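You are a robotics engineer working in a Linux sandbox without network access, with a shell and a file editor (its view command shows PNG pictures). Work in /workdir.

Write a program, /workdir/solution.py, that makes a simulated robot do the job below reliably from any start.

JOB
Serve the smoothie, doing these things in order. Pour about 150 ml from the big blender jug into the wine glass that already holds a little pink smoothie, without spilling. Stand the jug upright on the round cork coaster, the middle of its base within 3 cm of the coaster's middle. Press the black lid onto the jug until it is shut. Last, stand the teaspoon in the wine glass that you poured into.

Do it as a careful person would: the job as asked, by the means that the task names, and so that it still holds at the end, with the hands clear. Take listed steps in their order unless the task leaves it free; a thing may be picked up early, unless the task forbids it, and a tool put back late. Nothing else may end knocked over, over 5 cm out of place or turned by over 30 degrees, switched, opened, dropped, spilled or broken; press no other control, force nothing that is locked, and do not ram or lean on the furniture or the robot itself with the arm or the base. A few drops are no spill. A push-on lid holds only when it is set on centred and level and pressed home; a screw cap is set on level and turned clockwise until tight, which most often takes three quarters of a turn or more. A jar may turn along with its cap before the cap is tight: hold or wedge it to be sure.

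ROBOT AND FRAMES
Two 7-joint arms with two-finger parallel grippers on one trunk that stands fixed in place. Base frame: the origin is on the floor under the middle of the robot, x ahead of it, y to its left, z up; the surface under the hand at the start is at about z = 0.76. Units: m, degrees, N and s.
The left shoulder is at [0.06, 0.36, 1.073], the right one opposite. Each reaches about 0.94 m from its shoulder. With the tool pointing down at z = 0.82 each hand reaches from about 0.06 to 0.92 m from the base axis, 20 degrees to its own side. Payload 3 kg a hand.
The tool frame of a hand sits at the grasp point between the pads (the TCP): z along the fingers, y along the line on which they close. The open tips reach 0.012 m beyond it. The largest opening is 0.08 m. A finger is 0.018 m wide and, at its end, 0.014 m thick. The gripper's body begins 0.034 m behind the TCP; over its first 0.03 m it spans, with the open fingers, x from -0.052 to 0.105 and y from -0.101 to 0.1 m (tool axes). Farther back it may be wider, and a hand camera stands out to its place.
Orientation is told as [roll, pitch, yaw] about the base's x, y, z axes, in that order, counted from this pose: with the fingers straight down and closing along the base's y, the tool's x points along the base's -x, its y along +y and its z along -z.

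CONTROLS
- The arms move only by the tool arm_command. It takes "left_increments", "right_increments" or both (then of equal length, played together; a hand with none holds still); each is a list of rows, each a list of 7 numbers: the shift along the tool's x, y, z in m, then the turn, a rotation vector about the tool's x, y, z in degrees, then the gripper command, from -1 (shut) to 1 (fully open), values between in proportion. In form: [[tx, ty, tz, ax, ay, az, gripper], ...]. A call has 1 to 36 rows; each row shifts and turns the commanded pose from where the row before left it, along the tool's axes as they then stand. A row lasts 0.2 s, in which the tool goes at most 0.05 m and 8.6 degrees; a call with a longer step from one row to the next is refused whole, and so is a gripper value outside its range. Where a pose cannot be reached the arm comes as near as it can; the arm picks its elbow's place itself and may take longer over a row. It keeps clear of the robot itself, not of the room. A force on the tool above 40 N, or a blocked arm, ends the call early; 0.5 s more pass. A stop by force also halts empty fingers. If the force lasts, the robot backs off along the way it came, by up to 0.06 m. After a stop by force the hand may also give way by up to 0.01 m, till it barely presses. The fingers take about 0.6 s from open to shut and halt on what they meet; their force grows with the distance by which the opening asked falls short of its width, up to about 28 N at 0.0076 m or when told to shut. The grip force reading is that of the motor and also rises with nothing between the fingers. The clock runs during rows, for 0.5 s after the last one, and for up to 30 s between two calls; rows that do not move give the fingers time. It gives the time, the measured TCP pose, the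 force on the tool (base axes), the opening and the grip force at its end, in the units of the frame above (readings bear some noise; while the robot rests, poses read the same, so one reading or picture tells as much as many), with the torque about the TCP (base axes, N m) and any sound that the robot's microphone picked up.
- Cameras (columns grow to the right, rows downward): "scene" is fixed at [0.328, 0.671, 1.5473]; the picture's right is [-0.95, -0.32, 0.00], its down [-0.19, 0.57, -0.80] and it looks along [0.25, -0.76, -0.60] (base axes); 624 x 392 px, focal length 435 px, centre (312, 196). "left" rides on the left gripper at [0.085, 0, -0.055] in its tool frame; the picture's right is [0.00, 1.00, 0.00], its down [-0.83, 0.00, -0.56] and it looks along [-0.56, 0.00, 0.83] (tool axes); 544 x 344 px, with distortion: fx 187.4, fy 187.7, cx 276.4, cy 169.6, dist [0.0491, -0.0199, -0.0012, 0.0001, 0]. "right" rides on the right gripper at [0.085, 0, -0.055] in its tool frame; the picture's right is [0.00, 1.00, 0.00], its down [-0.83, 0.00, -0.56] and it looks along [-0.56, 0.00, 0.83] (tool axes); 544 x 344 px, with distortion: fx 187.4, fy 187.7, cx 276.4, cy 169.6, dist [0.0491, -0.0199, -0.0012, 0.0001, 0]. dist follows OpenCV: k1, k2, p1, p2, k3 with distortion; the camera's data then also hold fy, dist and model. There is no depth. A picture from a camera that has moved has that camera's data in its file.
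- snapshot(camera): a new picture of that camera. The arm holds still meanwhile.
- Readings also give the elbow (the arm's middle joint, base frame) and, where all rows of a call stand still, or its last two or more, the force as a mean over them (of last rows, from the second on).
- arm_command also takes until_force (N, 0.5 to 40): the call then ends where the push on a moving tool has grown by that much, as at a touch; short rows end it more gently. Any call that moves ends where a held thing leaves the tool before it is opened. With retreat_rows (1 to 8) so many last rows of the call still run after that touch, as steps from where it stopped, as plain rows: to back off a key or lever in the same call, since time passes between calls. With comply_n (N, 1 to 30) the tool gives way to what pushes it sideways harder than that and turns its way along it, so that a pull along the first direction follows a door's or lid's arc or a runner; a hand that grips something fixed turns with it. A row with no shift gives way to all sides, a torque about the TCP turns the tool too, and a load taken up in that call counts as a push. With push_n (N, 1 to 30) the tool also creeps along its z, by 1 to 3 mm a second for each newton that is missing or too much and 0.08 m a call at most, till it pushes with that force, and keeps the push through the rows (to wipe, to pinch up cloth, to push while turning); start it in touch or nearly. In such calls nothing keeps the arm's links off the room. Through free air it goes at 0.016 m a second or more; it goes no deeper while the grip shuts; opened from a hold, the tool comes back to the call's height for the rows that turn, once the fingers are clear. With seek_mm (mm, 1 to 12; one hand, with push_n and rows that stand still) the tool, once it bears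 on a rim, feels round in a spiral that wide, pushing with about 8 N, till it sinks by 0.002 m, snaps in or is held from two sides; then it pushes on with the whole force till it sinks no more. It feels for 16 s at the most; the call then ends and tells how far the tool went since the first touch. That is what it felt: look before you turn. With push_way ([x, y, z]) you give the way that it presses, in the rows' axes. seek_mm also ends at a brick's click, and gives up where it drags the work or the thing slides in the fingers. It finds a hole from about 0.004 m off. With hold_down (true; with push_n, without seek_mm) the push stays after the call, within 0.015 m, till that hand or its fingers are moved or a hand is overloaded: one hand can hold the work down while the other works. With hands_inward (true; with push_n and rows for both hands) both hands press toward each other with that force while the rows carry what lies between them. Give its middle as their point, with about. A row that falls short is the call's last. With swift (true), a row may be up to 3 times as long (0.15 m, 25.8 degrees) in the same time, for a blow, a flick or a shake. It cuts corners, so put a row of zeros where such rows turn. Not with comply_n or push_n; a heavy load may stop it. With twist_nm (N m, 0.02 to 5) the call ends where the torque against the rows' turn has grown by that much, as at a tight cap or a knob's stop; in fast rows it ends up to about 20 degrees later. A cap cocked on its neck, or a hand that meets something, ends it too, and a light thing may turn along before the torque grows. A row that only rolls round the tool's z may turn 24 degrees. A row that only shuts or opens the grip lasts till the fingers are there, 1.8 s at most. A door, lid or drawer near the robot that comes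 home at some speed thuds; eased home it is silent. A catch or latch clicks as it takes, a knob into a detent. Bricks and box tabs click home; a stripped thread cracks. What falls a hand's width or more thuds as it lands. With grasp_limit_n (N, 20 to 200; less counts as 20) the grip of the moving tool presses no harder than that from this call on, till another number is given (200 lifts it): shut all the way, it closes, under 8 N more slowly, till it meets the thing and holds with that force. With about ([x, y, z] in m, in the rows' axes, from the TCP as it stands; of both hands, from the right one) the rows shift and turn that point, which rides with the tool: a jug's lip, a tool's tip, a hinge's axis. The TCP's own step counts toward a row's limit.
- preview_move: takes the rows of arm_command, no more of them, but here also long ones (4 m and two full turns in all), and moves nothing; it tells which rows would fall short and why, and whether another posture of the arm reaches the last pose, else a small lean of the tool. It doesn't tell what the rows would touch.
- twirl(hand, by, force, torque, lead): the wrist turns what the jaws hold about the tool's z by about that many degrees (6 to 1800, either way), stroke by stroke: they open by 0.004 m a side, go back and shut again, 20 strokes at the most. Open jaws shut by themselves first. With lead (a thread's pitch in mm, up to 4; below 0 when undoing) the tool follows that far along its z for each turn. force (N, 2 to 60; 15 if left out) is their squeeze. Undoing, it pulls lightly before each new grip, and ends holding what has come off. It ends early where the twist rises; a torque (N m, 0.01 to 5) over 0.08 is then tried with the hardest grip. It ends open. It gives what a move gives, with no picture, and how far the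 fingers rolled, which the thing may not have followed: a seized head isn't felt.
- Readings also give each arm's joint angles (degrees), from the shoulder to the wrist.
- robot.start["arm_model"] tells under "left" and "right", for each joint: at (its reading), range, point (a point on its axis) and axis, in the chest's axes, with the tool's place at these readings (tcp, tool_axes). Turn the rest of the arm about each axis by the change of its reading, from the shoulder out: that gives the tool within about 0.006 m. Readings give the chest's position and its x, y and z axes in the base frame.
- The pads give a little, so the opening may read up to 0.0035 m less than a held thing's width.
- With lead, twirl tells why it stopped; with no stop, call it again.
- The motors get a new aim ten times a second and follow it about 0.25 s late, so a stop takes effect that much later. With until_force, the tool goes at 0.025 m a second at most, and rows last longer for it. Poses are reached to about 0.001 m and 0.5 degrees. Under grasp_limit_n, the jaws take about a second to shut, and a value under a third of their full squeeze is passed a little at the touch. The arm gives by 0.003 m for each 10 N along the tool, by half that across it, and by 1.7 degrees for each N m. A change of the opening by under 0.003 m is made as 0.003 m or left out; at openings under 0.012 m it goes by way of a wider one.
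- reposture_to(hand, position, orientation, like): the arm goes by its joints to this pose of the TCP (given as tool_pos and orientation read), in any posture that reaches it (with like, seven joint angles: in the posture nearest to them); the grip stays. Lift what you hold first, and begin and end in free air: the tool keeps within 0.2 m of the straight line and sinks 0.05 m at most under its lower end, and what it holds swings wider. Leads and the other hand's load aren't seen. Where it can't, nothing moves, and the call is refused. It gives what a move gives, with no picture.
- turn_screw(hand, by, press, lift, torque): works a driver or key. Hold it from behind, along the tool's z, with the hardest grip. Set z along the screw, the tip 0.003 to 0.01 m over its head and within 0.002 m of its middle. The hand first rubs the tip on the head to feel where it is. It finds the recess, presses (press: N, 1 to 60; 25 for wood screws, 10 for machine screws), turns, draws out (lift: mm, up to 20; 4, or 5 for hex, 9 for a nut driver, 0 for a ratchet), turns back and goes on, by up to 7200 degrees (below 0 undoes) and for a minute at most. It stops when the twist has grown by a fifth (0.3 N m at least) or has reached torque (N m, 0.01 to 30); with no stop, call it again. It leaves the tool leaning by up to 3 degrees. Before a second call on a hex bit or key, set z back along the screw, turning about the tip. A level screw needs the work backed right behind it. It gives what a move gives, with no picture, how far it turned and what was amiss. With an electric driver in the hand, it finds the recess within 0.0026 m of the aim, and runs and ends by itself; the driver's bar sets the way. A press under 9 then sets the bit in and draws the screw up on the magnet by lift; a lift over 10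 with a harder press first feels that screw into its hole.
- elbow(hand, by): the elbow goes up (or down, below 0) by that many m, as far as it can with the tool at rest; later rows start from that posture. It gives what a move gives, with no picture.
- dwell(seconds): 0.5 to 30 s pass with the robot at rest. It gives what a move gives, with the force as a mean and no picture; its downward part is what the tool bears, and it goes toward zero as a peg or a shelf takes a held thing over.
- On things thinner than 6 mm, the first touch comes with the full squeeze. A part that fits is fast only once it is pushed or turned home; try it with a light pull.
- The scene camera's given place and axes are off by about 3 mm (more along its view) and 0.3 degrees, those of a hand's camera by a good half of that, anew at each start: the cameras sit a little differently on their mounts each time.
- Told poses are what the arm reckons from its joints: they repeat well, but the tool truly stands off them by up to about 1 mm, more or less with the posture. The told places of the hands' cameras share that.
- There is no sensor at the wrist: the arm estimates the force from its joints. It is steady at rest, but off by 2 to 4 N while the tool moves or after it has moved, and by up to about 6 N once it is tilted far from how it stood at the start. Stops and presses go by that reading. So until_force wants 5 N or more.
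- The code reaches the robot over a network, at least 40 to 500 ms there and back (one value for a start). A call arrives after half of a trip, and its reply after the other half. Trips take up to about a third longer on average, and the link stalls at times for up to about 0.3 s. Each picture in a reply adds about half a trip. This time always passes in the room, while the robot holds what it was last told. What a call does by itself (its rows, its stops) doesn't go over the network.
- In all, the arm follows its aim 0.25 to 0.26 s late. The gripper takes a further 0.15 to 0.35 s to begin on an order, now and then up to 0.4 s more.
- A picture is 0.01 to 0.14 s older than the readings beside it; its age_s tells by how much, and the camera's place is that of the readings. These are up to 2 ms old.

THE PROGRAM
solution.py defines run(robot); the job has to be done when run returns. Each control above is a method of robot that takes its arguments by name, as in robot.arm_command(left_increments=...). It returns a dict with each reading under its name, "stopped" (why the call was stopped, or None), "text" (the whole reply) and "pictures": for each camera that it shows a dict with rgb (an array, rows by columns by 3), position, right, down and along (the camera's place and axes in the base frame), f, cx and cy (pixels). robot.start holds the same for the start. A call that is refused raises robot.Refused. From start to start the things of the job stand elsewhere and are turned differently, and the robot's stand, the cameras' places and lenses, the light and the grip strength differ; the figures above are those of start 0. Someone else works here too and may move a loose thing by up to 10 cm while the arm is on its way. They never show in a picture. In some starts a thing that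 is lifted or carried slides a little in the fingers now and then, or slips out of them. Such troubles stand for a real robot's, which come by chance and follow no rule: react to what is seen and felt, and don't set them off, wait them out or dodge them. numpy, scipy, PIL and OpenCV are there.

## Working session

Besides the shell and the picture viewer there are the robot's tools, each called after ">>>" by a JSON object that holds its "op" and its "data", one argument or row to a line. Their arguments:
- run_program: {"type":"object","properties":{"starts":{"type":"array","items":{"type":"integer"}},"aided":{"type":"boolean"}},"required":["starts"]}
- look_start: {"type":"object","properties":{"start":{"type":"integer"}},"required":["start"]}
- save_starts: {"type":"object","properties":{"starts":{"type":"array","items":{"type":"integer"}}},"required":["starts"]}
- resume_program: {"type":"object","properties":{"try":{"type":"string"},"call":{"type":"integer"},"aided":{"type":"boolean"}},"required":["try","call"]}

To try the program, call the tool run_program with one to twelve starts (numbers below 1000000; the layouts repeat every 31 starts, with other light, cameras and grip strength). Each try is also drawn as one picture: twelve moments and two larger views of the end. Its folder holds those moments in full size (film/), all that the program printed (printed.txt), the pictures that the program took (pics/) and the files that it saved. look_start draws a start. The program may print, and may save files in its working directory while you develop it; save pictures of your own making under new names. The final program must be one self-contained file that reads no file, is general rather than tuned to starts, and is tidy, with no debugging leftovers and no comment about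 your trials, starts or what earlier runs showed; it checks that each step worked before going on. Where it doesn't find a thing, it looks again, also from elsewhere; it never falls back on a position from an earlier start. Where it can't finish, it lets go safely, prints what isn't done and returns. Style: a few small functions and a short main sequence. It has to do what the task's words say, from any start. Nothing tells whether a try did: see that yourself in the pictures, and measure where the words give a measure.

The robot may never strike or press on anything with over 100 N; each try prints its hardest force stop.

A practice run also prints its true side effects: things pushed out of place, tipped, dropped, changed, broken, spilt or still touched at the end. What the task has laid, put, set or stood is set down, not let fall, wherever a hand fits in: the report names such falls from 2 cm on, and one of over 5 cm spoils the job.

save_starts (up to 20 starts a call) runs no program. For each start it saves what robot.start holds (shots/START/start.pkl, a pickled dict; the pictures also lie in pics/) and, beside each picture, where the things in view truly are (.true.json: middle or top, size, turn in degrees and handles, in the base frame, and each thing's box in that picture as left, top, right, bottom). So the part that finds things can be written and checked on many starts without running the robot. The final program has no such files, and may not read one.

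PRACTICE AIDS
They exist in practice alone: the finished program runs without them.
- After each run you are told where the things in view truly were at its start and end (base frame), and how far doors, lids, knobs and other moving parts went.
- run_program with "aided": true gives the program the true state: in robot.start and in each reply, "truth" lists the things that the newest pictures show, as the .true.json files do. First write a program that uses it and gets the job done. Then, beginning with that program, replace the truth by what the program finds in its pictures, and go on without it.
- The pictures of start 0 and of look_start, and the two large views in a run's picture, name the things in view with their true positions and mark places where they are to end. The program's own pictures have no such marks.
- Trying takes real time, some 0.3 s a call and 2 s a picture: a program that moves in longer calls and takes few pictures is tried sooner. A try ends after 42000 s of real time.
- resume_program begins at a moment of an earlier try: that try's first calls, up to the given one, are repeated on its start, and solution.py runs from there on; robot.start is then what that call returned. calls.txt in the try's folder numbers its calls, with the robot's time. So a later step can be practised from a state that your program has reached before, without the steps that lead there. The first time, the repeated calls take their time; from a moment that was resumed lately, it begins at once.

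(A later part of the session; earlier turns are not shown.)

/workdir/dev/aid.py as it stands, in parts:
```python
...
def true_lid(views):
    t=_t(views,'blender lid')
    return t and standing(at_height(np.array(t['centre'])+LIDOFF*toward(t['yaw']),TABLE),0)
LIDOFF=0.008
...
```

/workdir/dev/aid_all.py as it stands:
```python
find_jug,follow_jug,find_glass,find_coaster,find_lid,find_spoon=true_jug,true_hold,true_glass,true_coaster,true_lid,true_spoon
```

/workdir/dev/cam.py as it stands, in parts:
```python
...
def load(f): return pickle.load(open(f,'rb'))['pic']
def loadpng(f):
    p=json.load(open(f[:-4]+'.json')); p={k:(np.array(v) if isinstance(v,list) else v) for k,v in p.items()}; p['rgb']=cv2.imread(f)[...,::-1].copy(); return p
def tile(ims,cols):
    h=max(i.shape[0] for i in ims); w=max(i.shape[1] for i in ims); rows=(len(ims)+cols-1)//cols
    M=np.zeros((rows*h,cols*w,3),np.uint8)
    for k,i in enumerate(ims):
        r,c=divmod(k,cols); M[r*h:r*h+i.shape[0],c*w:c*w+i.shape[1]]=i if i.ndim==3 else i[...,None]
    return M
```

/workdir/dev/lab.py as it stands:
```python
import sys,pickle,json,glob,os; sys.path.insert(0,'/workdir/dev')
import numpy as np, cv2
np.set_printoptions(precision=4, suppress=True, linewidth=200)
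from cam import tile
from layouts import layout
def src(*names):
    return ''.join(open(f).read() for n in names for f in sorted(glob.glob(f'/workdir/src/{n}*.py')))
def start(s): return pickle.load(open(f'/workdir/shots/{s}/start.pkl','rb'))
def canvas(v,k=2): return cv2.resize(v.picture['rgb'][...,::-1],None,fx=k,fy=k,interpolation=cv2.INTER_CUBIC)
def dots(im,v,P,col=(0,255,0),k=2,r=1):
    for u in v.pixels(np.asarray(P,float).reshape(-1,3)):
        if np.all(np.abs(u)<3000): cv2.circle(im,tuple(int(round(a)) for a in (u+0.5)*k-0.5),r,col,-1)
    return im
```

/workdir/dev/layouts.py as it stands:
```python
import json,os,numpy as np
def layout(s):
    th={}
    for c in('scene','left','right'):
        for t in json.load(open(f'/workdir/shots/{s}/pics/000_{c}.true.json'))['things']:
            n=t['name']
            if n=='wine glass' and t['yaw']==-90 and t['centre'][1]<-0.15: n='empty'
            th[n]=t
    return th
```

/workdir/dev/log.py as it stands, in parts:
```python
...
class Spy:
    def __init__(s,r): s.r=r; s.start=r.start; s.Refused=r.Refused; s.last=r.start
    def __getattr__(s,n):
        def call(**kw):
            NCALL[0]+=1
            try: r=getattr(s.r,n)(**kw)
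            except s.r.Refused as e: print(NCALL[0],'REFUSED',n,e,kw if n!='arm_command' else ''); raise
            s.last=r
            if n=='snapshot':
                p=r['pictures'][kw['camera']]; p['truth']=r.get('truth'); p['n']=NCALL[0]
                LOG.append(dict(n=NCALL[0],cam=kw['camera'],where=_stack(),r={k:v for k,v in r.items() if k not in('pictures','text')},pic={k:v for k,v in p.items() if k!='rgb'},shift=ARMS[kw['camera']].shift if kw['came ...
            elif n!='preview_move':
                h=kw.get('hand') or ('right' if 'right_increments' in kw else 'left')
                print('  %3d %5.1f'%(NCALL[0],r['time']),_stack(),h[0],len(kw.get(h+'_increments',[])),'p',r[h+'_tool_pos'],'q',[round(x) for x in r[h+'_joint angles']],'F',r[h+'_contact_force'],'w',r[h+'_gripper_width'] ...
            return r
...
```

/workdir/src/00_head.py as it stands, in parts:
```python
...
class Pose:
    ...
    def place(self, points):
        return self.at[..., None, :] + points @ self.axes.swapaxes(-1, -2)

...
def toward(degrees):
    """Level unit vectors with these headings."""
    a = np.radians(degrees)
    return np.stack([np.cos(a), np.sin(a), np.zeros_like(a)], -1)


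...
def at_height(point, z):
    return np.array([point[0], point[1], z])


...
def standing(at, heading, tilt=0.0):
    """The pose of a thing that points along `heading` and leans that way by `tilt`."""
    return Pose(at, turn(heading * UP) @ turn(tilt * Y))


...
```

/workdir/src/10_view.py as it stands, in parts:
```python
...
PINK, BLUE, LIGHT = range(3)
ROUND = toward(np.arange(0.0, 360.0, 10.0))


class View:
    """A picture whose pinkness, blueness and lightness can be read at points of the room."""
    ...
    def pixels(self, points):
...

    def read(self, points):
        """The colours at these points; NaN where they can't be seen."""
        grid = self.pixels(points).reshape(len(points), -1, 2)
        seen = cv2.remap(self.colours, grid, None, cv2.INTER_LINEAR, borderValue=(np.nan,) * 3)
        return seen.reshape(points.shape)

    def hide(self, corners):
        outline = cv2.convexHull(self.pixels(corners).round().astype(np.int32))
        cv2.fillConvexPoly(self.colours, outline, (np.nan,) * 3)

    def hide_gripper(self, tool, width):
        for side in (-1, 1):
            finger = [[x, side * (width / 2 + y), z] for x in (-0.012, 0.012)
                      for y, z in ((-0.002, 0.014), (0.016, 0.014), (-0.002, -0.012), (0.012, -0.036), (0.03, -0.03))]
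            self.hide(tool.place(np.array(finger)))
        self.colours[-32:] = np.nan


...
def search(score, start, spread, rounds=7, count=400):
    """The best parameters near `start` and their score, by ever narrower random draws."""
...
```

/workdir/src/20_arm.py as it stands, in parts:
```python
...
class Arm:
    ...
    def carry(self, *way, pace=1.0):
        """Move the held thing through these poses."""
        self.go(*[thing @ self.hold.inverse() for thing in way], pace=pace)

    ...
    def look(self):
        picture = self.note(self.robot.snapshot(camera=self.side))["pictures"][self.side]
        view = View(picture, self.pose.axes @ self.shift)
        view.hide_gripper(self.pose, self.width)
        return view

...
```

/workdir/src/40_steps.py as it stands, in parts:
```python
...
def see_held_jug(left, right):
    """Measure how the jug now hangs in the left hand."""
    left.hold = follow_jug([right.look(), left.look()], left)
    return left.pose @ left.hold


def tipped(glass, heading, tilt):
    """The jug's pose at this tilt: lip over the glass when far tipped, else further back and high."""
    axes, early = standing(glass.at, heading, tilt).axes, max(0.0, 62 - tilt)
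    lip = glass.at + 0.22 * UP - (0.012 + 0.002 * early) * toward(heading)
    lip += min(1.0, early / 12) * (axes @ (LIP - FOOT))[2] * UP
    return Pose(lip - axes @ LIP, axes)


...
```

```bash
cd /workdir; sed -i "s/at_height(np.array(t\['centre'\])+LIDOFF\*toward(t\['yaw'\]),TABLE)/at_height(t['handles'][0],TABLE)/; /^LIDOFF/d" dev/aid.py
cat > dev/t_col.py <<'E'
from lab import *
exec(src('00','10'))
rows=[];ims=[]
for s in range(40):
    st=start(s); L=layout(s); G=at_height(L['wine glass']['centre'],0.876); E=np.array([0.725,-0.245,0])
    v=View(st['pictures']['left']); c=v.read((G+0.012*ROUND)[None]); w=v.read((at_height(G,TABLE)+0.1*ROUND)[None])
    rows.append(np.r_[np.nanmedian(c[0],0),np.nanmedian(w[0],0)])
    u=v.pixels(G[None])[0].astype(int); im=cv2.copyMakeBorder(v.picture['rgb'][...,::-1],60,60,60,60,0)[u[1]+20:u[1]+100,u[0]+20:u[0]+100]
    ims.append(cv2.resize(im,None,fx=2,fy=2,interpolation=cv2.INTER_CUBIC))
print(np.array(rows).round(2)); cv2.imwrite('/workdir/v/a.png',tile(ims,10))
E
cd dev; python3 t_col.py; python3 - <<'E'
from lab import *
names={}
for s in range(40):
    for n,t in layout(s).items(): names.setdefault(n,t)
for n,t in names.items(): print(n,t['centre'],t['size'],t['foot_top_z'])
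E
```

```text
[[ 0.19 -0.05  5.76 -0.02 -0.23  5.68]
 [ 0.2  -0.06  6.   -0.02 -0.22  5.92]
 [ 0.18 -0.04  5.8  -0.03 -0.21  5.68]
 [ 0.17 -0.05  5.83 -0.05 -0.21  5.77]
 [ 0.17 -0.04  6.04 -0.03 -0.21  5.98]
 [ 0.17 -0.01  5.96 -0.01 -0.14  5.88]
 [ 0.18 -0.03  5.92 -0.03 -0.21  5.88]
 [ 0.18 -0.04  5.98 -0.03 -0.2   5.89]
 [ 0.16 -0.04  5.99 -0.03 -0.21  5.9 ]
 [ 0.17 -0.04  5.98 -0.05 -0.21  5.89]
 [ 0.16 -0.02  5.65 -0.06 -0.2   5.52]
 [ 0.18 -0.05  5.92 -0.04 -0.21  5.84]
 [ 0.17 -0.04  6.02 -0.02 -0.21  5.93]
 [ 0.19 -0.06  5.87 -0.01 -0.22  5.82]
 [ 0.19 -0.05  5.71 -0.03 -0.21  5.67]
 [ 0.17 -0.04  5.87 -0.03 -0.21  5.77]
 [ 0.16 -0.05  6.14 -0.04 -0.22  6.06]
 [ 0.19 -0.03  5.75 -0.03 -0.2   5.72]
 [ 0.17 -0.04  5.94 -0.02 -0.21  5.81]
 [ 0.19 -0.02  5.98 -0.02 -0.2   5.87]
 [ 0.19 -0.06  5.81 -0.02 -0.23  5.79]
 [ 0.18 -0.01  5.93 -0.03 -0.19  5.89]
 [ 0.18 -0.01  5.74 -0.04 -0.19  5.71]
 [ 0.14 -0.01  5.95 -0.06 -0.19  5.86]
 [ 0.18 -0.03  6.14 -0.03 -0.2   6.08]
 [ 0.16 -0.03  6.   -0.05 -0.21  5.98]
 [ 0.17 -0.04  6.04 -0.03 -0.2   5.89]
 [ 0.18 -0.04  5.87 -0.03 -0.21  5.81]
 [ 0.16 -0.03  5.93 -0.03 -0.2   5.82]
 [ 0.18 -0.06  5.82 -0.03 -0.22  5.75]
 [ 0.17 -0.03  6.09 -0.03 -0.2   6.02]
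 [ 0.19 -0.05  5.74 -0.03 -0.22  5.66]
 [ 0.19 -0.02  5.88 -0.03 -0.19  5.78]
 [ 0.17 -0.02  5.91 -0.04 -0.2   5.72]
 [ 0.19 -0.04  5.88 -0.03 -0.21  5.81]
 [ 0.16 -0.03  6.14 -0.04 -0.21  6.  ]
 [ 0.18 -0.05  5.79  0.   -0.16  5.69]
 [ 0.17 -0.03  5.91 -0.03 -0.21  5.84]
 [ 0.19 -0.06  5.81 -0.04 -0.22  5.71]
 [ 0.18 -0.05  5.88 -0.03 -0.21  5.84]]
blender jug [0.57, -0.131, 0.873] [0.205, 0.143, 0.225] [0.76, 0.985]
wine glass [0.845, 0.037, 0.86] [0.077, 0.077, 0.2] [0.76, 0.959]
coaster [0.566, 0.064, 0.763] [0.1, 0.1, 0.006] [0.76, 0.766]
teaspoon [0.408, -0.171, 0.767] [0.14, 0.029, 0.014] [0.76, 0.774]
empty [0.675, -0.295, 0.86] [0.077, 0.077, 0.2] [0.76, 0.959]
tall glass [0.67, -0.345, 0.835] [0.064, 0.062, 0.15] [0.76, 0.91]
shot glass of chia seeds [0.729, -0.108, 0.798] [0.039, 0.039, 0.077] [0.76, 0.837]
paper straw [0.785, 0.39, 0.868] [0.197, 0.006, 0.006] [0.77, 0.967]
blender lid [0.528, 0.292, 0.782] [0.162, 0.147, 0.045] [0.76, 0.805]
glass of straws [0.769, 0.366, 0.835] [0.087, 0.084, 0.15] [0.76, 0.91]
```

View /workdir/v/a.png

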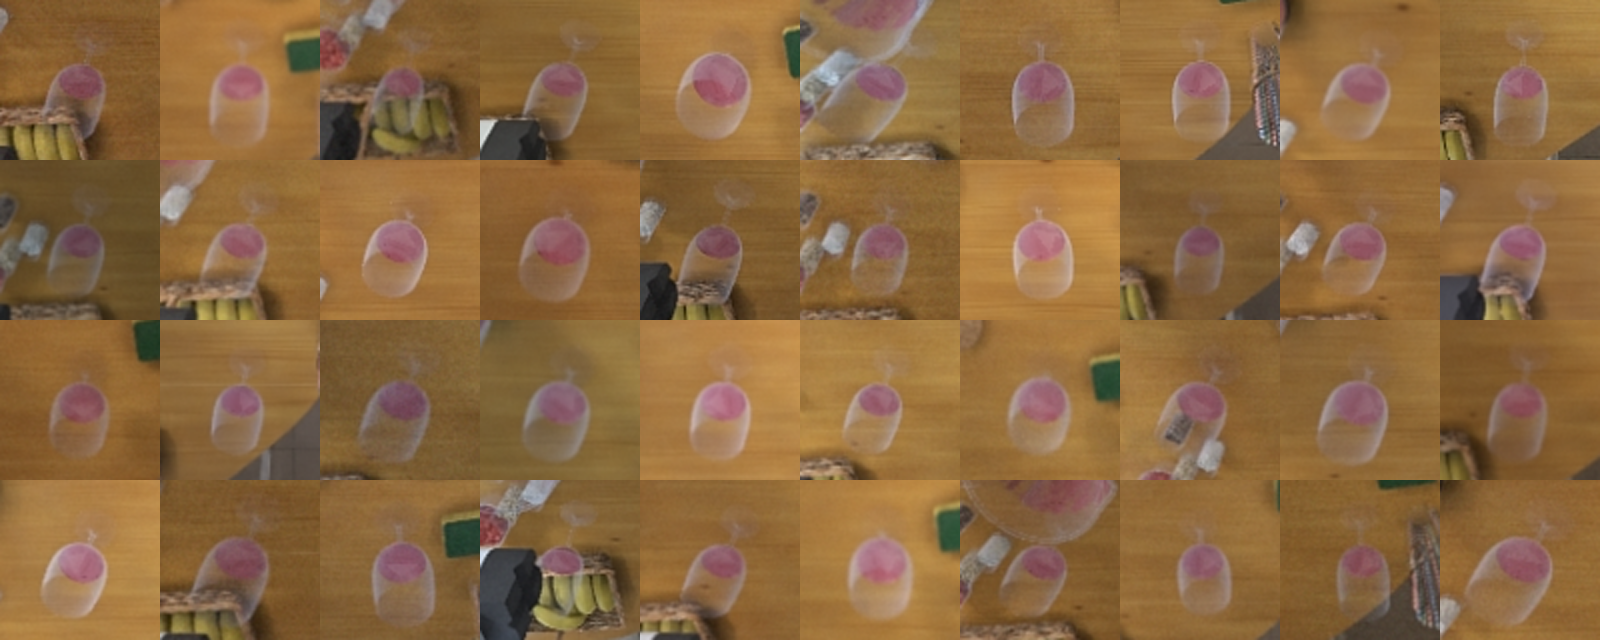

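```bash
cd /workdir; python3 - <<'E'
v=open('src/10_view.py').read()
a=v.index('    def read(self'); b=v.index('    def hide(self')
v=v[:a]+'''    def sample(self, pixels):
        """The colours at these pixels; NaN where nothing can be seen."""
        grid = pixels.reshape(len(pixels), -1, 2)
        seen = cv2.remap(self.colours, grid, None, cv2.INTER_LINEAR, borderValue=(np.nan,) * 3)
        return seen.reshape(*pixels.shape[:-1], 3)

    def read(self, points):
        return self.sample(self.pixels(points))

    def across_outline(self, body, share):
        """The colours inside and outside the outline of a convex body, by this share of its size."""
        pixels = self.pixels(body)
        corners = np.take_along_axis(pixels, (COMPASS @ pixels.swapaxes(1, 2)).argmax(-1)[..., None], 1)
        middle = corners.mean(1, keepdims=True)
        spokes = (corners + np.roll(corners, 1, 1)) / 2 - middle
        return self.sample(middle + spokes * (1 - share)), self.sample(middle + spokes * (1 + share))

'''+v[b:]
v=v.replace('''ROUND = toward(np.arange(0.0, 360.0, 10.0))
''','''ROUND = toward(np.arange(0.0, 360.0, 10.0))
COMPASS = ROUND[:, :2].astype(np.float32)
''')
open('src/10_view.py','w').write(v)
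E
cat > src/30_round.py <<'E'
# ---------------------------------------------------------------- finding the round things

TABLE_GRID = np.mgrid[0.3:1.05:0.01, -0.55:0.5:0.01, TABLE:TABLE:1j].reshape(3, -1).T
# Inner radius of the wine glass by height over the table, from the bottom of its bowl to its mouth.
BOWL_HEIGHTS = np.array([94, 100, 108, 116, 125, 135, 145, 155, 165, 180, 200]) / 1000
BOWL_RADII = np.array([0, 19, 27.5, 32.3, 35.3, 36.9, 37.3, 37, 36.3, 34.7, 32.3]) / 1000
A_LITTLE = 0.116  # the level in the glass before pouring


def rings(radii, heights):
    """Points on circles round the z axis."""
    points = np.asarray(radii)[..., None, None] * ROUND + np.asarray(heights)[..., None, None] * UP
    return points.reshape(*points.shape[:-3], -1, 3)


def likeness(colours, pink, blue, slack):
    return np.exp(-((colours[..., PINK] - pink) ** 2 + (colours[..., BLUE] - blue) ** 2) / slack ** 2)


def fit_round(views, body, match, edge):
    """Where on the table a round body fits best, and how well: first by its colours, then by its edge."""
    def score(judge, share):
        return lambda at: sum(np.nan_to_num(judge(*view.across_outline(at[:, None] + body, share))).mean(-1)
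                              for view in views) / len(views)
    rough = TABLE_GRID[score(match, 0.25)(TABLE_GRID).argmax()]
    at = search(score(edge, 0.07), rough, [0.01, 0.01, 0], count=100)[0]
    return at, score(match, 0.15)(at[None])[0]


def smoothie_body(level):
    heights = BOWL_HEIGHTS[0] + (np.asarray(level)[..., None] - BOWL_HEIGHTS[0]) * np.linspace(0, 1, 6) ** 2
    return rings(np.interp(heights, BOWL_HEIGHTS, BOWL_RADII), heights)


def pink_edge(inside, outside):
    return np.tanh((inside - outside)[..., PINK] / 0.2)


def find_glass(views, level=A_LITTLE):
    def match(inside, outside):
        return likeness(inside, 0.18, -0.035, 0.08) * (outside[..., PINK] < 0.08)
    at, fit = fit_round(views, smoothie_body(level), match, pink_edge)
    FIT[0] = fit
    return standing(at, 0) if fit > 0.3 else None


def find_coaster(views):
    def edge(inside, outside):
        return np.tanh((inside - outside)[..., BLUE] / 0.04)

    def match(inside, outside):
        return likeness(inside, 0.0, -0.15, 0.08) * edge(inside, outside)
    at, fit = fit_round(views, rings([0.05], [0.005]), match, edge)
    FIT[0] = fit
    return standing(at + 0.006 * UP, 0) if fit > 0.3 else None


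def find_lid(views):
    def edge(inside, outside):
        return np.tanh((outside - inside)[..., LIGHT] / 0.7)

    def match(inside, outside):
        return likeness(inside, 0.0, 0.0, 0.1) * edge(inside, outside)
    at, fit = fit_round(views, rings([0.0735, 0.0735], [0.016, 0.022]), match, edge)
    FIT[0] = fit
    return standing(at, 0) if fit > 0.3 else None


FIT=[0]
E
cat >> dev/lab.py <<'E'
def start_view(G,st,h):
    from scipy.spatial.transform import Rotation
    P=G['Pose'](st[h+'_tool_pos'],Rotation.from_euler('xyz',st[h+'_orientation'],degrees=True).as_matrix()@np.diag([-1.,1,-1])); w=st[h+'_gripper_width']
    v=G['View'](st['pictures'][h],P.axes@G['camera_shift'](st['pictures'][h],P,w)); v.hide_gripper(P,w); return v
E
cat > dev/t_round.py <<'E'
from lab import *
import time
exec(src('00','10','30'))
for s in range(40):
    st=start(s); L=layout(s); out=[]
    for h in('left','right'):
        v=start_view(globals(),st,h); t=time.time()
        for f,n in((find_glass,'wine glass'),(find_coaster,'coaster'),(find_lid,'blender lid')):
            r=f([v]); T=np.array(L[n]['centre']) if n!='blender lid' else np.array([0.528,0.3,0])
            out.append('%s %.2f %s'%(n[:4],FIT[0],'   None  ' if r is None else '%4.0f %4.0f'%tuple((r.at-T)[:2]*1000)))
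    print(s,' | '.join(out),'%.1f'%(time.time()-t))
E
cd dev; python3 t_round.py
```

```text
0 wine 0.81    1   -0 | coas 0.88   -1   -0 | blen 0.48  -48  -50 | wine 0.44   -0    1 | coas 0.41  473 -117 | blen 0.63  -47  -50 0.4
1 wine 0.71    2    1 | coas 0.90    1    0 | blen 0.65   49   51 | wine 0.58   -2    2 | coas 0.92    0    1 | blen 0.66   49   48 0.4
2 wine 0.67    3    0 | coas 0.86    0   -0 | blen 0.66   -1   -0 | wine 0.25    None   | coas 0.90   -1    0 | blen 0.71   -1   -3 0.4
3 wine 0.63    1    1 | coas 0.71    0    1 | blen 0.57   -0    3 | wine 0.79   -2    1 | coas 0.42   -2   -1 | blen 0.49    0   -3 0.5
4 wine 0.73    0   -2 | coas 0.37  366  197 | blen 0.21    None   | wine 0.87    0    1 | coas 0.38  642   -5 | blen 0.06    None   0.4
5 wine 0.70    2   -2 | coas 0.53    1   -1 | blen 0.52   -0    4 | wine 0.69    3   -2 | coas 0.81    2   -2 | blen 0.72    2   -6 0.5
6 wine 0.79    2   -0 | coas 0.88    1   -0 | blen 0.66  -50  -49 | wine 0.76    0   -0 | coas 0.38    3   -1 | blen 0.42  -45  -54 0.5
7 wine 0.76   -0    0 | coas 0.89   -1   -1 | blen 0.63   -3  -49 | wine 0.76    1   -0 | coas 0.85   -0   -1 | blen 0.72    0  -55 0.6
8 wine 0.68    3   -2 | coas 0.89    1   -2 | blen 0.63    1  -51 | wine 0.63    2    1 | coas 0.92    0   -1 | blen 0.67    1  -56 0.4
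9 wine 0.72    4   -1 | coas 0.50  641  -99 | blen 0.66  -49   50 | wine 0.68   -0    3 | coas 0.39  643  -83 | blen 0.48  -48   46 0.5
10 wine 0.53    0   -1 | coas 0.76   -1   -1 | blen 0.63   -1  -51 | wine 0.76   -0    2 | coas 0.65    1    2 | blen 0.68   -1  -54 0.5
11 wine 0.64   -1    1 | coas 0.59   -0    3 | blen 0.62    1   54 | wine 0.20    None   | coas 0.91    1    1 | blen 0.67    1   48 0.8
12 wine 0.75    1   -1 | coas 0.72    2   -0 | blen 0.65  -50  -49 | wine 0.75    1    2 | coas 0.47  638 -108 | blen 0.72  -48  -55 0.5
13 wine 0.69    1   -1 | coas 0.90   -1   -1 | blen 0.62   -0    1 | wine 0.73   -2    2 | coas 0.91   -4    2 | blen 0.68   -2   -3 0.4
14 wine 0.67    2   -3 | coas 0.91   -0   -2 | blen 0.64   -0   -0 | wine 0.28    None   | coas 0.45   -3    4 | blen 0.71   -2   -2 0.5
15 wine 0.69    3    2 | coas 0.89    1    2 | blen 0.65  -49  -48 | wine 0.82    1    1 | coas 0.91   -0   -0 | blen 0.45  -48  -58 0.4
16 wine 0.69    1    1 | coas 0.92    1   -0 | blen 0.65   -0   -0 | wine 0.79   -3    3 | coas 0.92   -6   -3 | blen 0.68   -7   -2 0.4
17 wine 0.75    1   -1 | coas 0.82   -1   -1 | blen 0.67   -0   -0 | wine 0.25    None   | coas 0.89   -1   -0 | blen 0.73   -1   -4 0.4
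18 wine 0.79    2   -1 | coas 0.88    1   -0 | blen 0.62    1  -50 | wine 0.71   -1    3 | coas 0.92   -1    3 | blen 0.68   -2  -50 0.4
19 wine 0.88    2   -1 | coas 0.75   -0   -0 | blen 0.65   -0    1 | wine 0.79   -2    0 | coas 0.39  344   15 | blen 0.14    None   0.4
20 wine 0.69    2   -1 | coas 0.91   -1   -1 | blen 0.60  -50   50 | wine 0.73    3    4 | coas 0.31  597 -110 | blen 0.32  -42   43 0.5
21 wine 0.76    2   -1 | coas 0.77   -0   -1 | blen 0.57    1    1 | wine 0.76    2    5 | coas 0.38  282  112 | blen 0.49    2   -4 1.0
22 wine 0.75    1   -1 | coas 0.75   -1   -1 | blen 0.61   -1    1 | wine 0.69   -0    1 | coas 0.77   -1    0 | blen 0.71   -1   -3 0.9
23 wine 0.58    0   -1 | coas 0.31  259 -223 | blen 0.55  -50   51 | wine 0.83    3    2 | coas 0.66    0    0 | blen 0.72  -47   46 0.4
24 wine 0.81    4   -0 | coas 0.85    2    0 | blen 0.69    1    1 | wine 0.76   -1    5 | coas 0.80   -4    3 | blen 0.46   -0   -7 0.6
25 wine 0.65   -1   -2 | coas 0.88   -1   -3 | blen 0.63   48   -1 | wine 0.60   -1   -1 | coas 0.59    2   -3 | blen 0.23    None   0.4
26 wine 0.66   -1   -2 | coas 0.90   -3   -2 | blen 0.63   -2   -1 | wine 0.70   -2    3 | coas 0.46   61 -239 | blen 0.43    2   -7 0.7
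27 wine 0.81    5   -1 | coas 0.92    3    0 | blen 0.68    3    1 | wine 0.71    2   -0 | coas 0.69    1   -1 | blen 0.69   -0   -7 0.4
28 wine 0.73    2    0 | coas 0.60  259 -232 | blen 0.49    3    2 | wine 0.74    1    2 | coas 0.50   -1    1 | blen 0.71    1   -3 0.4
29 wine 0.64    0   -2 | coas 0.66   -1   -4 | blen 0.60  -50   -2 | wine 0.85   -1   -2 | coas 0.39  627  -47 | blen 0.09    None   0.4
30 wine 0.74    3   -3 | coas 0.61    3   -4 | blen 0.63    0   -0 | wine 0.72    3    1 | coas 0.74    3    0 | blen 0.70    2   -2 0.4
31 wine 0.78    1   -0 | coas 0.90   -1    0 | blen 0.12    None   | wine 0.77    3    0 | coas 0.42  488 -303 | blen 0.11    None   0.6
32 wine 0.86    3   -0 | coas 0.78    1   -1 | blen 0.69   51   50 | wine 0.71   -0    3 | coas 0.79   -0    1 | blen 0.76   48   49 0.7
33 wine 0.42    0   -1 | coas 0.76   -1   -1 | blen 0.65   -1    1 | wine 0.74    2   -2 | coas 0.53    1   -2 | blen 0.74    4   -7 0.5
34 wine 0.77   -0    1 | coas 0.74    1   -0 | blen 0.60   -1    2 | wine 0.51    1   -1 | coas 0.87    2   -0 | blen 0.71    3   -5 0.8
35 wine 0.66   -1    2 | coas 0.51   -1    1 | blen 0.63  -52    3 | wine 0.65   -1    2 | coas 0.65    2    1 | blen 0.70  -49   -1 0.4
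36 wine 0.71    2    1 | coas 0.86    1    0 | blen 0.60    0    3 | wine 0.72   -0    1 | coas 0.65    1    1 | blen 0.62    0   -6 0.6
37 wine 0.68    2    0 | coas 0.87   -0   -1 | blen 0.66  -50  -50 | wine 0.77    2    5 | coas 0.77   -0    3 | blen 0.51  -49  -54 0.4
38 wine 0.66    2    2 | coas 0.93    1    2 | blen 0.61    0  -48 | wine 0.80   -0   -1 | coas 0.92   -1   -2 | blen 0.70   -0  -58 0.5
39 wine 0.79    1   -0 | coas 0.91    0    1 | blen 0.63   -0  -48 | wine 0.72    2    4 | coas 0.71    1    1 | blen 0.52    2  -55 0.4
```

```bash
cd /workdir; cat >> src/30_round.py <<'E'


def measure_glass(view, glass, level):
    """The glass's exact place and the level in it, seen from the side."""
    def score(trials):
        body = smoothie_body(trials[:, 3]) + trials[:, None, :3]
        return np.nan_to_num(pink_edge(*view.across_outline(body, 0.06))).mean(-1)
    best, fit = search(score, [*glass.at, level], [0.008, 0.008, 0, 0.03], rounds=9)
    return standing(best[:3], 0), best[3], fit


def millilitres(level):
    heights = np.linspace(BOWL_HEIGHTS[0], level, 200)
    return 1e6 * np.pi * np.mean(np.interp(heights, BOWL_HEIGHTS, BOWL_RADII) ** 2) * (level - heights[0])
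E
cat > dev/t_level.py <<'E'
from lab import *
from cam import loadpng
exec(src('00','10','30'))
st=start(25); v0=start_view(globals(),st,'right'); sh=np.array(v0.eye-st['pictures']['right']['position'])*[-1,1,-1]; print(sh)
G=standing([0.847,0.157,TABLE],0); ims=[]
for f in sorted(glob.glob('/workdir/runs/011*/pics/*right.png'))[::2]+sorted(glob.glob('/workdir/runs/012*/pics/*right.png'))[2::3]:
    p=loadpng(f); R=np.c_[p['right'],p['down'],p['along']]@np.array([[0,1,0],[-0.8275,0,-0.5614],[-0.5614,0,0.8275]])
    v=View(p,R@sh); g,l,fit=measure_glass(v,G,0.135); print(f[-13:],g.at-G.at,'%.4f %.0f %.2f'%(l,millilitres(l),fit))
    im=canvas(v,4); dots(im,v,g.at+rings([np.interp(l,BOWL_HEIGHTS,BOWL_RADII)],[l])[::2],k=4); dots(im,v,g.at+rings([0.033],[0.2])[::2],k=4); dots(im,v,g.at+[0,0,0.094],k=4); ims.append(im[240:720,800:1160])
cv2.imwrite('/workdir/v/a.png',tile(ims[::2],4))
E
cd dev; python3 t_level.py
```

```text
[ 0.0006  0.0038 -0.0007]
080_right.png [ 0.     -0.0005  0.    ] 0.1179 45 0.37
085_right.png [ 0.0001 -0.0003  0.    ] 0.1181 46 0.37
090_right.png [-0.0002 -0.0005  0.    ] 0.1180 45 0.37
094_right.png [-0.0001 -0.0008  0.    ] 0.1191 49 0.38
099_right.png [-0.     -0.0005  0.    ] 0.1189 48 0.37
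104_right.png [-0.0001 -0.0009  0.    ] 0.1193 50 0.37
108_right.png [-0.0005 -0.0019  0.    ] 0.1449 154 0.47
113_right.png [-0.0002 -0.0017  0.    ] 0.1571 207 0.49
118_right.png [-0.0004 -0.001   0.    ] 0.1563 204 0.47
122_right.png [-0.0004 -0.0009  0.    ] 0.1563 204 0.47
132_right.png [-0.0003 -0.0012  0.    ] 0.1567 205 0.47
142_right.png [-0.0001 -0.0017  0.    ] 0.1569 206 0.47
152_right.png [-0.0001 -0.0015  0.    ] 0.1567 205 0.47
161_right.png [ 0.0001 -0.0012  0.    ] 0.1566 205 0.48
```

View /workdir/v/a.png

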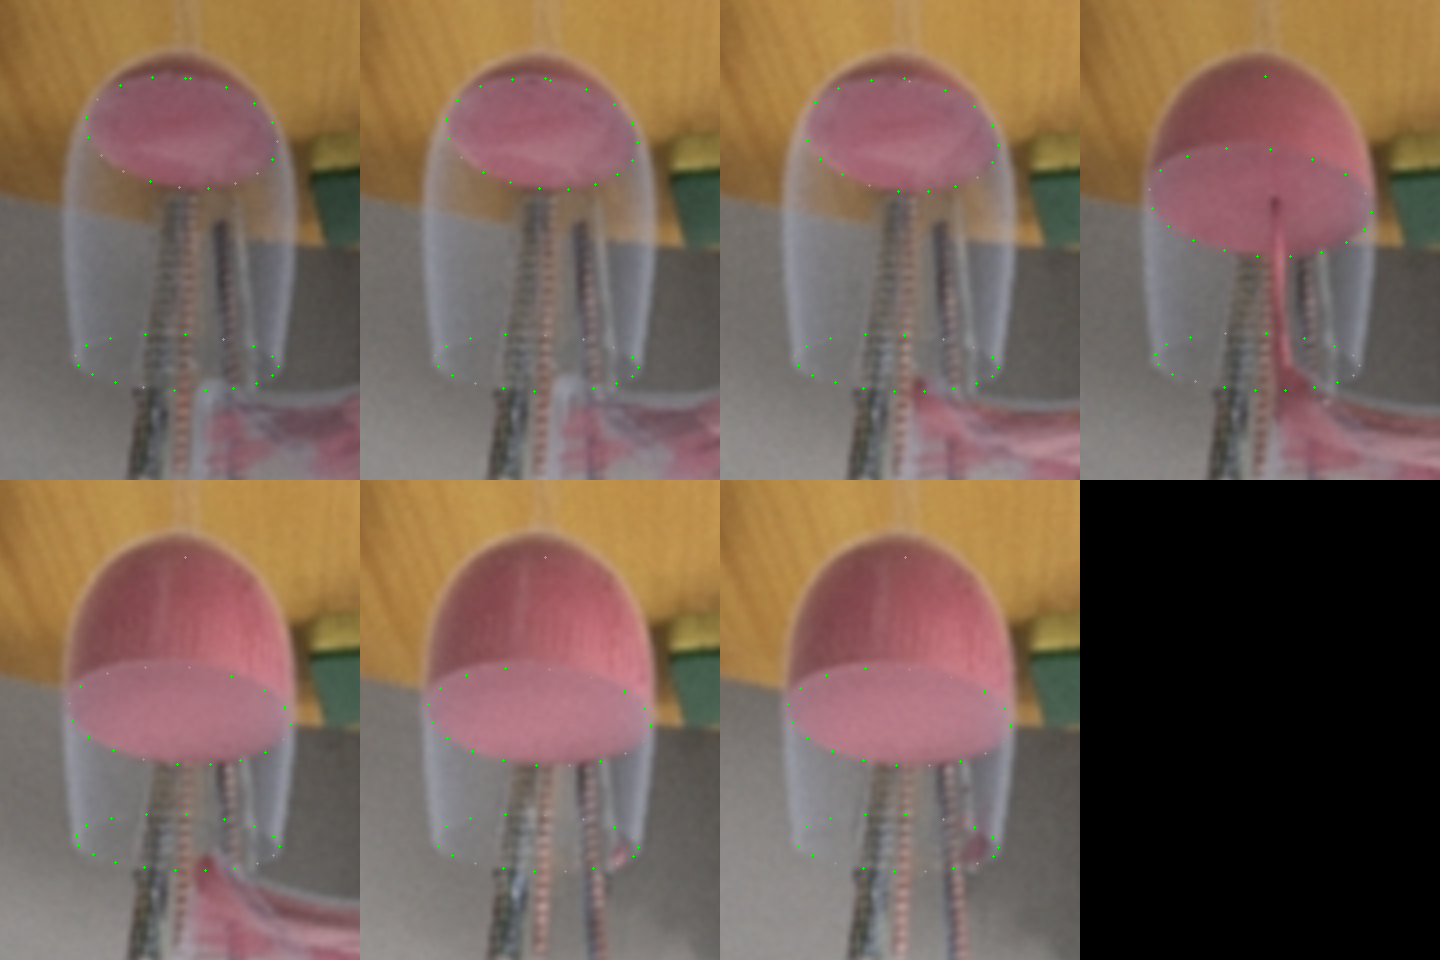

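```bash
cd /workdir; cat > dev/pour1.py <<'E'

def pour_doses(left, right, glass, heading):
    glass, level, fit = measure_glass(right.look(), glass, A_LITTLE)
    v0 = millilitres(level); tilt = 58; got = 0
    print('POUR start level %.4f' % level, glass.at, fit)
    while tilt < 88 and got < 135:
        tilt += 1.5 if got < 10 else 1
        left.carry(tipped(glass, heading, tilt), pace=0.2)
        g, level, fit = measure_glass(right.look(), glass, level); a = millilitres(level) - v0; t0 = left.robot.last['time']
        jug = see_held_jug(left, right)
        g, level, fit = measure_glass(right.look(), glass, level); got = millilitres(level) - v0
        print('POUR cmd %.1f true %.1f  %.0f ml at %.1f, %.0f ml at %.1f' % (tilt, jug.tilt, a, t0, got, left.robot.last['time']), 'lip', jug.place(LIP[None])[0] - glass.at, left.force)
    left.carry(tipped(glass, heading, tilt - 10), pace=0.6)
    g, level, fit = measure_glass(right.look(), glass, level)
    print('POUR end %.0f ml' % (millilitres(level) - v0))
E
cat > mk.sh <<'E'
#!/bin/bash
cd /workdir; cat src/*.py "$@" > solution.py; python3 -m py_compile solution.py
E
chmod +x mk.sh; ./mk.sh dev/log.py dev/aid.py dev/aid_all.py dev/pour1.py
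```

```text
(no output)
```

>>> {"op": "run_program", "data": {
  "starts": [0],
  "aided": true
}}

```text
start 0: the program ran to its end; ended at 0 s after 1 calls; force stops 0; side effects: none; picture: runs/018_start0/film.png
truly, at the start (base frame, m): blender jug middle [0.57, -0.131, 0.873], turned 90.0 degrees; wine glass middle [0.845, 0.037, 0.86], turned 122.0 degrees; coaster middle [0.566, 0.064, 0.763], turned -50.0 degrees; teaspoon middle [0.408, -0.171, 0.767], turned 164.0 degrees; wine glass middle [0.675, -0.295, 0.86], turned -90.0 degrees
truly, at the end (base frame, m): blender jug middle [0.57, -0.131, 0.873], turned 90.0 degrees; wine glass middle [0.845, 0.037, 0.86], turned 122.0 degrees; coaster middle [0.566, 0.064, 0.763], turned -50.0 degrees; teaspoon middle [0.408, -0.171, 0.767], turned 164.0 degrees; wine glass middle [0.675, -0.295, 0.86], turned -90.0 degrees
shift left [-0.0011  0.0012 -0.0001]
shift right [-0.0009 -0.001   0.0013]
FAILED KeyError('left_orientation')
Traceback (most recent call last):
  File "solution.py", line 659, in run
    try: _run(Spy(robot))
         ~~~~^^^^^^^^^^^^
  File "solution.py", line 625, in run
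    glass = locate(left, find_glass, "glass")
  File "solution.py", line 400, in locate
    thing = finder([arm.look()])
                    ~~~~~~~~^^
  File "solution.py", line 292, in look
    picture = self.note(self.robot.snapshot(camera=self.side))["pictures"][self.side]
              ~~~~~~~~~^^^^^^^^^^^^^^^^^^^^^^^^^^^^^^^^^^^^^^^
  File "solution.py", line 203, in note
    turned = Rotation.from_euler("xyz", reply[self.side + "_orientation"], degrees=True)
                                        ~~~~~^^^^^^^^^^^^^^^^^^^^^^^^^^^^
KeyError: 'left_orientation'
```

```bash
cd /workdir; python3 -c "
import pickle;l=pickle.load(open('runs/018_start0/log.pkl','rb'));print(l[0]['r'].keys())"
sed -i 's/picture = self.note(self.robot.snapshot(camera=self.side))\["pictures"\]/picture = self.robot.snapshot(camera=self.side)["pictures"]/' src/20_arm.py
sed -i "s/            s.last=r$/            s.last={**s.last,**r}/; s/r={k:v for k,v in r.items() if k not in('pictures','text')}/r={k:v for k,v in s.last.items() if k not in('pictures','text','arm_model')}/" dev/log.py
./mk.sh dev/log.py dev/aid.py dev/aid_all.py dev/pour1.py
```

```text
dict_keys(['stopped', 'taken', 'truth'])
```

>>> {"op": "run_program", "data": {
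  "starts": [0],
  "aided": true
}}

```text
start 0: the program ran to its end; ended at 74 s after 46 calls; force stops 0; side effects: jug tipped; spilled 279 ml or g; something was spilt; picture: runs/019_start0/film.png
truly, at the start (base frame, m): blender jug middle [0.57, -0.131, 0.873], turned 90.0 degrees; wine glass middle [0.845, 0.037, 0.86], turned 122.0 degrees; coaster middle [0.566, 0.064, 0.763], turned -50.0 degrees; teaspoon middle [0.408, -0.171, 0.767], turned 164.0 degrees; wine glass middle [0.675, -0.295, 0.86], turned -90.0 degrees
truly, at the end (base frame, m): blender jug middle [0.673, -0.088, 0.828], turned 130.0 degrees; wine glass middle [0.845, 0.037, 0.86], turned 122.0 degrees; coaster middle [0.566, 0.064, 0.763], turned -50.0 degrees; paper straw middle [0.785, 0.34, 0.868], turned -50.0 degrees; paper straw middle [0.772, 0.336, 0.868], turned -84.0 degrees; paper straw middle [0.792, 0.346, 0.868], turned -37.0 degrees; paper straw middle [0.797, 0.353, 0.868], turned -26.0 degrees; paper straw middle [0.8, 0.362, 0.868], turned -14.0 degrees; paper straw middle [0.798, 0.376, 0.868], turned 15.0 degrees; paper straw middle [0.792, 0.387, 0.868], turned 48.0 degrees; paper straw middle [0.745, 0.385, 0.868], turned 145.0 degrees; paper straw middle [0.752, 0.391, 0.868], turned 134.0 degrees; glass of straws middle [0.769, 0.366, 0.835], turned -90.0 degrees; sponge middle [0.655, 0.325, 0.776]; wine glass middle [0.675, -0.295, 0.86], turned -90.0 degrees; dish of goji berries middle [0.865, -0.22, 0.797], turned -90.0 degrees
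.1 pour>come>rise>go>command r 1 p [0.5305, -0.2965, 1.1799] q [-13, -18, 15, 122, 15, 73, -81] F [0.0, 1.0, -2.0] w 0.0797  
   35  57.3 pour>come r 0 p [0.7439, -0.1375, 1.1803] q [-19, 21, 34, 90, 41, 56, -84] F [-0.1, -0.3, -0.6] w 0.0797 STOP stopped (left hand): the held thing left the tool; the commanded pose  HEARD thud
   36  59.3 pour>come>go>command r 3 p [0.8049, -0.1201, 1.1304] q [-12, 35, 31, 77, 34, 53, -81] F [1.6, -1.2, -1.8] w 0.0797  
   37  60.9 pour>come>go>command r 1 p [0.8058, -0.1165, 1.1289] q [-12, 36, 31, 76, 34, 53, -81] F [0.1, -1.8, -1.3] w 0.0797  
   38  65.0 pour>carry>go>command l 14 p [0.6052, 0.2545, 1.1292] q [39, -8, -13, 141, -114, 69, -4] F [-2.0, 2.2, -0.5] w 0.0  
   39  65.8 pour>carry>go>command l 1 p [0.6045, 0.2538, 1.1245] q [39, -7, -13, 141, -114, 69, -3] F [-2.8, 3.3, -0.2] w 0.0  
     jug tilt 85.0 heading 60.0 tcp [0.1892 0.3473 0.3133] z [-0.14 -0.13  0.98] y [-0.9   0.42 -0.08] w 0.0
   43  70.1 pour>tip_to>carry>go>command l 36 p [0.807, 0.2443, 1.032] q [13, 26, -3, 104, -164, 33, 58] F [-0.9, 0.7, -0.8] w 0.0  
   44  71.0 pour>tip_to>carry>go>command l 6 p [0.808, 0.2443, 1.0326] q [2, 26, 9, 104, -163, 34, 52] F [-1.7, 0.6, -0.9] w 0.0  
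   45  72.5 pour>tip_to>carry>go>command l 25 p [0.8085, 0.2451, 1.0321] q [-7, 27, 18, 104, -164, 35, 49] F [-2.1, 1.4, -0.1] w 0.0  
   46  74.1 pour>tip_to>carry>go>command l 25 p [0.8129, 0.2435, 1.0318] q [-17, 30, 29, 103, -164, 36, 44] F [-0.7, 1.1, -0.1] w 0.0  
FAILED Failed('the left hand did not get where it should (out of reach)')
Traceback (most recent call last):
  File "solution.py", line 659, in run
    try: _run(Spy(robot))
         ~~~~^^^^^^^^^^^^
  File "solution.py", line 628, in run
    pour(left, right, glass)
    ~~~~^^^^^^^^^^^^^^^^^^^^
  File "solution.py", line 518, in pour
    tip_to(left, right, glass, heading, 58)
    ~~~~~~^^^^^^^^^^^^^^^^^^^^^^^^^^^^^^^^^
  File "solution.py", line 509, in tip_to
    left.carry(*[tipped(glass, heading, t) for t in way], pace=0.4)
    ~~~~~~~~~~^^^^^^^^^^^^^^^^^^^^^^^^^^^^^^^^^^^^^^^^^^^^^^^^^^^^^
  File "solution.py", line 285, in carry
    self.go(*[thing @ self.hold.inverse() for thing in way], pace=pace)
    ~~~~~~~^^^^^^^^^^^^^^^^^^^^^^^^^^^^^^^^^^^^^^^^^^^^^^^^^^^^^^^^^^^^
  File "solution.py", line 238, in go
    raise Failed(f"the {self.side} hand did not get where it should ({reply['stopped'] or 'out of reach'})")
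<run_path>.Failed: the left hand did not get where it should (out of reach)
```

```bash
cd /workdir; cat runs/019_start0/printed.txt | cut -c1-220 | head -50
```

```text
shift left [-0.0011  0.0012 -0.0001]
shift right [-0.0009 -0.001   0.0013]
    3   2.2 take_jug>park>come l 0 p [0.4199, 0.3605, 1.22] q [0, -36, 0, 131, 0, 85, 0] F [-1.9, 0.1, 0.5] w 0.0799  
    4   3.0 take_jug>park>come>go>command l 1 p [0.42, 0.3597, 1.2198] q [0, -36, 0, 131, 0, 85, 0] F [-2.2, -0.6, 0.5] w 0.0799  
    6   6.1 take_jug>turn_jug>close_in>come r 0 p [0.57, -0.1998, 1.1797] q [15, -5, 2, 108, 0, 77, -73] F [0.1, 0.1, -1.8] w 0.0799  
    7   7.3 take_jug>turn_jug>close_in>come>go>command r 3 p [0.57, -0.1994, 1.0614] q [15, -2, 3, 122, 0, 59, -72] F [-0.9, 0.3, -0.6] w 0.0799  
    9   8.3 take_jug>turn_jug>go>command r 1 p [0.5705, -0.2007, 1.0599] q [15, -2, 2, 122, 0, 59, -73] F [0.1, 1.6, 0.3] w 0.0799  
   10   9.5 take_jug>turn_jug>jaws>command r 1 p [0.5706, -0.2007, 1.0599] q [15, -1, 2, 122, 0, 60, -73] F [-0.1, 0.3, 0.7] w 0.0659  
   11  11.1 take_jug>turn_jug>go>command r 5 p [0.5696, -0.1998, 0.9607] q [15, 6, 3, 129, 0, 45, -72] F [1.3, 0.6, -2.1] w 0.0659  
   12  12.7 take_jug>turn_jug>jaws>command r 1 p [0.57, -0.2, 0.9606] q [15, 6, 3, 129, 0, 45, -72] F [0.4, -0.8, -0.6] w 0.019  
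   13  21.3 take_jug>turn_jug>go>command r 36 p [0.5238, -0.0124, 0.9594] q [26, 13, 11, 119, -3, 48, 101] F [1.1, 0.3, -2.2] w 0.019  
   14  22.1 take_jug>turn_jug>go>command r 1 p [0.5223, -0.0129, 0.9595] q [26, 13, 11, 119, -3, 48, 100] F [2.5, -0.1, -8.4] w 0.019  
   15  24.9 take_jug>turn_jug>jaws>command r 1 p [0.5217, -0.0125, 0.9588] q [26, 13, 11, 120, -3, 48, 100] F [0.8, 1.2, -0.9] w 0.0657  
   16  26.1 take_jug>turn_jug>go>command r 3 p [0.5212, -0.0125, 1.0623] q [26, 5, 11, 113, -1, 61, 100] F [0.0, 0.3, -3.2] w 0.0657  
   17  26.9 take_jug>turn_jug>go>command r 1 p [0.5221, -0.0122, 1.0587] q [26, 6, 11, 113, -1, 61, 99] F [0.5, 0.6, -1.6] w 0.0657  
   18  28.1 take_jug>turn_jug>jaws>command r 1 p [0.5223, -0.0124, 1.0583] q [26, 6, 11, 113, -1, 61, 99] F [0.6, 0.9, -1.8] w 0.0797  
   19  28.9 take_jug>turn_jug>close_in>come>go>command r 1 p [0.5215, -0.0113, 1.0604] q [26, 6, 11, 113, -1, 62, 99] F [1.5, 0.7, -1.0] w 0.0797  
   21  30.4 take_jug>come>rise>go>command r 3 p [0.5214, -0.0117, 1.1811] q [26, 3, 12, 99, 0, 78, 99] F [-0.7, -0.1, -2.0] w 0.0797  
   22  35.4 take_jug>come r 0 p [0.5305, -0.2962, 1.1794] q [-11, -18, 13, 122, 14, 74, -81] F [0.8, 0.8, -0.9] w 0.0797  
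   23  36.2 take_jug>come>go>command r 1 p [0.5304, -0.2961, 1.1508] q [-11, -18, 14, 126, 15, 69, -81] F [-0.8, 0.1, 0.3] w 0.0797  
   24  37.4 take_jug>jaws>command l 1 p [0.4202, 0.3597, 1.2197] q [0, -36, 0, 131, 0, 85, 0] F [-2.0, -0.1, 1.9] w 0.0601  
   25  40.6 take_jug>come l 0 p [0.4443, -0.0123, 1.1795] q [62, -9, 3, 136, -97, 80, -12] F [-0.5, 0.7, 1.0] w 0.0601  
   26  42.7 take_jug>come>go>command l 7 p [0.4439, -0.0104, 0.9062] q [63, 26, 2, 133, -101, 87, 20] F [-0.4, 1.0, -0.6] w 0.0601  
   29  43.8 take_jug>go>command l 1 p [0.4533, -0.009, 0.9051] q [63, 27, 2, 133, -102, 86, 20] F [-2.9, -0.2, -1.0] w 0.0601  
   30  47.0 take_jug>feel>command l 13 p [0.5119, 0.0028, 0.9056] q [58, 28, -2, 129, -108, 82, 19] F [-1.3, 0.7, -0.2] w 0.0601  
   31  49.7 take_jug>jaws>command l 1 p [0.5115, 0.0032, 0.905] q [58, 28, -2, 129, -108, 82, 18] F [-3.4, 3.0, -2.5] w 0.0323  
   32  51.7 take_jug>go>command l 7 p [0.5122, 0.0038, 0.936] q [58, 24, -2, 131, -108, 81, 16] F [-1.4, 0.5, -18.3] w 0.0356  
   33  54.3 take_jug>go>command l 10 p [0.5122, 0.0044, 1.1269] q [56, -1, -1, 134, -105, 74, -5] F [-1.8, 0.3, -16.8] w 0.0363  
   34  55.1 pour>come>rise>go>command r 1 p [0.5305, -0.2965, 1.1799] q [-13, -18, 15, 122, 15, 73, -81] F [0.0, 1.0, -2.0] w 0.0797  
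   35  57.3 pour>come r 0 p [0.7439, -0.1375, 1.1803] q [-19, 21, 34, 90, 41, 56, -84] F [-0.1, -0.3, -0.6] w 0.0797 STOP stopped (left hand): the held thing left the tool; the commanded pose  HEARD thud
   36  59.3 pour>come>go>command r 3 p [0.8049, -0.1201, 1.1304] q [-12, 35, 31, 77, 34, 53, -81] F [1.6, -1.2, -1.8] w 0.0797  
   37  60.9 pour>come>go>command r 1 p [0.8058, -0.1165, 1.1289] q [-12, 36, 31, 76, 34, 53, -81] F [0.1, -1.8, -1.3] w 0.0797  
   38  65.0 pour>carry>go>command l 14 p [0.6052, 0.2545, 1.1292] q [39, -8, -13, 141, -114, 69, -4] F [-2.0, 2.2, -0.5] w 0.0  
   39  65.8 pour>carry>go>command l 1 p [0.6045, 0.2538, 1.1245] q [39, -7, -13, 141, -114, 69, -3] F [-2.8, 3.3, -0.2] w 0.0  
     jug tilt 85.0 heading 60.0 tcp [0.1892 0.3473 0.3133] z [-0.14 -0.13  0.98] y [-0.9   0.42 -0.08] w 0.0
   43  70.1 pour>tip_to>carry>go>command l 36 p [0.807, 0.2443, 1.032] q [13, 26, -3, 104, -164, 33, 58] F [-0.9, 0.7, -0.8] w 0.0  
   44  71.0 pour>tip_to>carry>go>command l 6 p [0.808, 0.2443, 1.0326] q [2, 26, 9, 104, -163, 34, 52] F [-1.7, 0.6, -0.9] w 0.0  
   45  72.5 pour>tip_to>carry>go>command l 25 p [0.8085, 0.2451, 1.0321] q [-7, 27, 18, 104, -164, 35, 49] F [-2.1, 1.4, -0.1] w 0.0  
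   46  74.1 pour>tip_to>carry>go>command l 25 p [0.8129, 0.2435, 1.0318] q [-17, 30, 29, 103, -164, 36, 44] F [-0.7, 1.1, -0.1] w 0.0  
FAILED Failed('the left hand did not get where it should (out of reach)')
Traceback (most recent call last):
  File "solution.py", line 659, in run
    try: _run(Spy(robot))
         ~~~~^^^^^^^^^^^^
  File "solution.py", line 628, in run
    pour(left, right, glass)
    ~~~~^^^^^^^^^^^^^^^^^^^^
  File "solution.py", line 518, in pour
    tip_to(left, right, glass, heading, 58)
    ~~~~~~^^^^^^^^^^^^^^^^^^^^^^^^^^^^^^^^^
```

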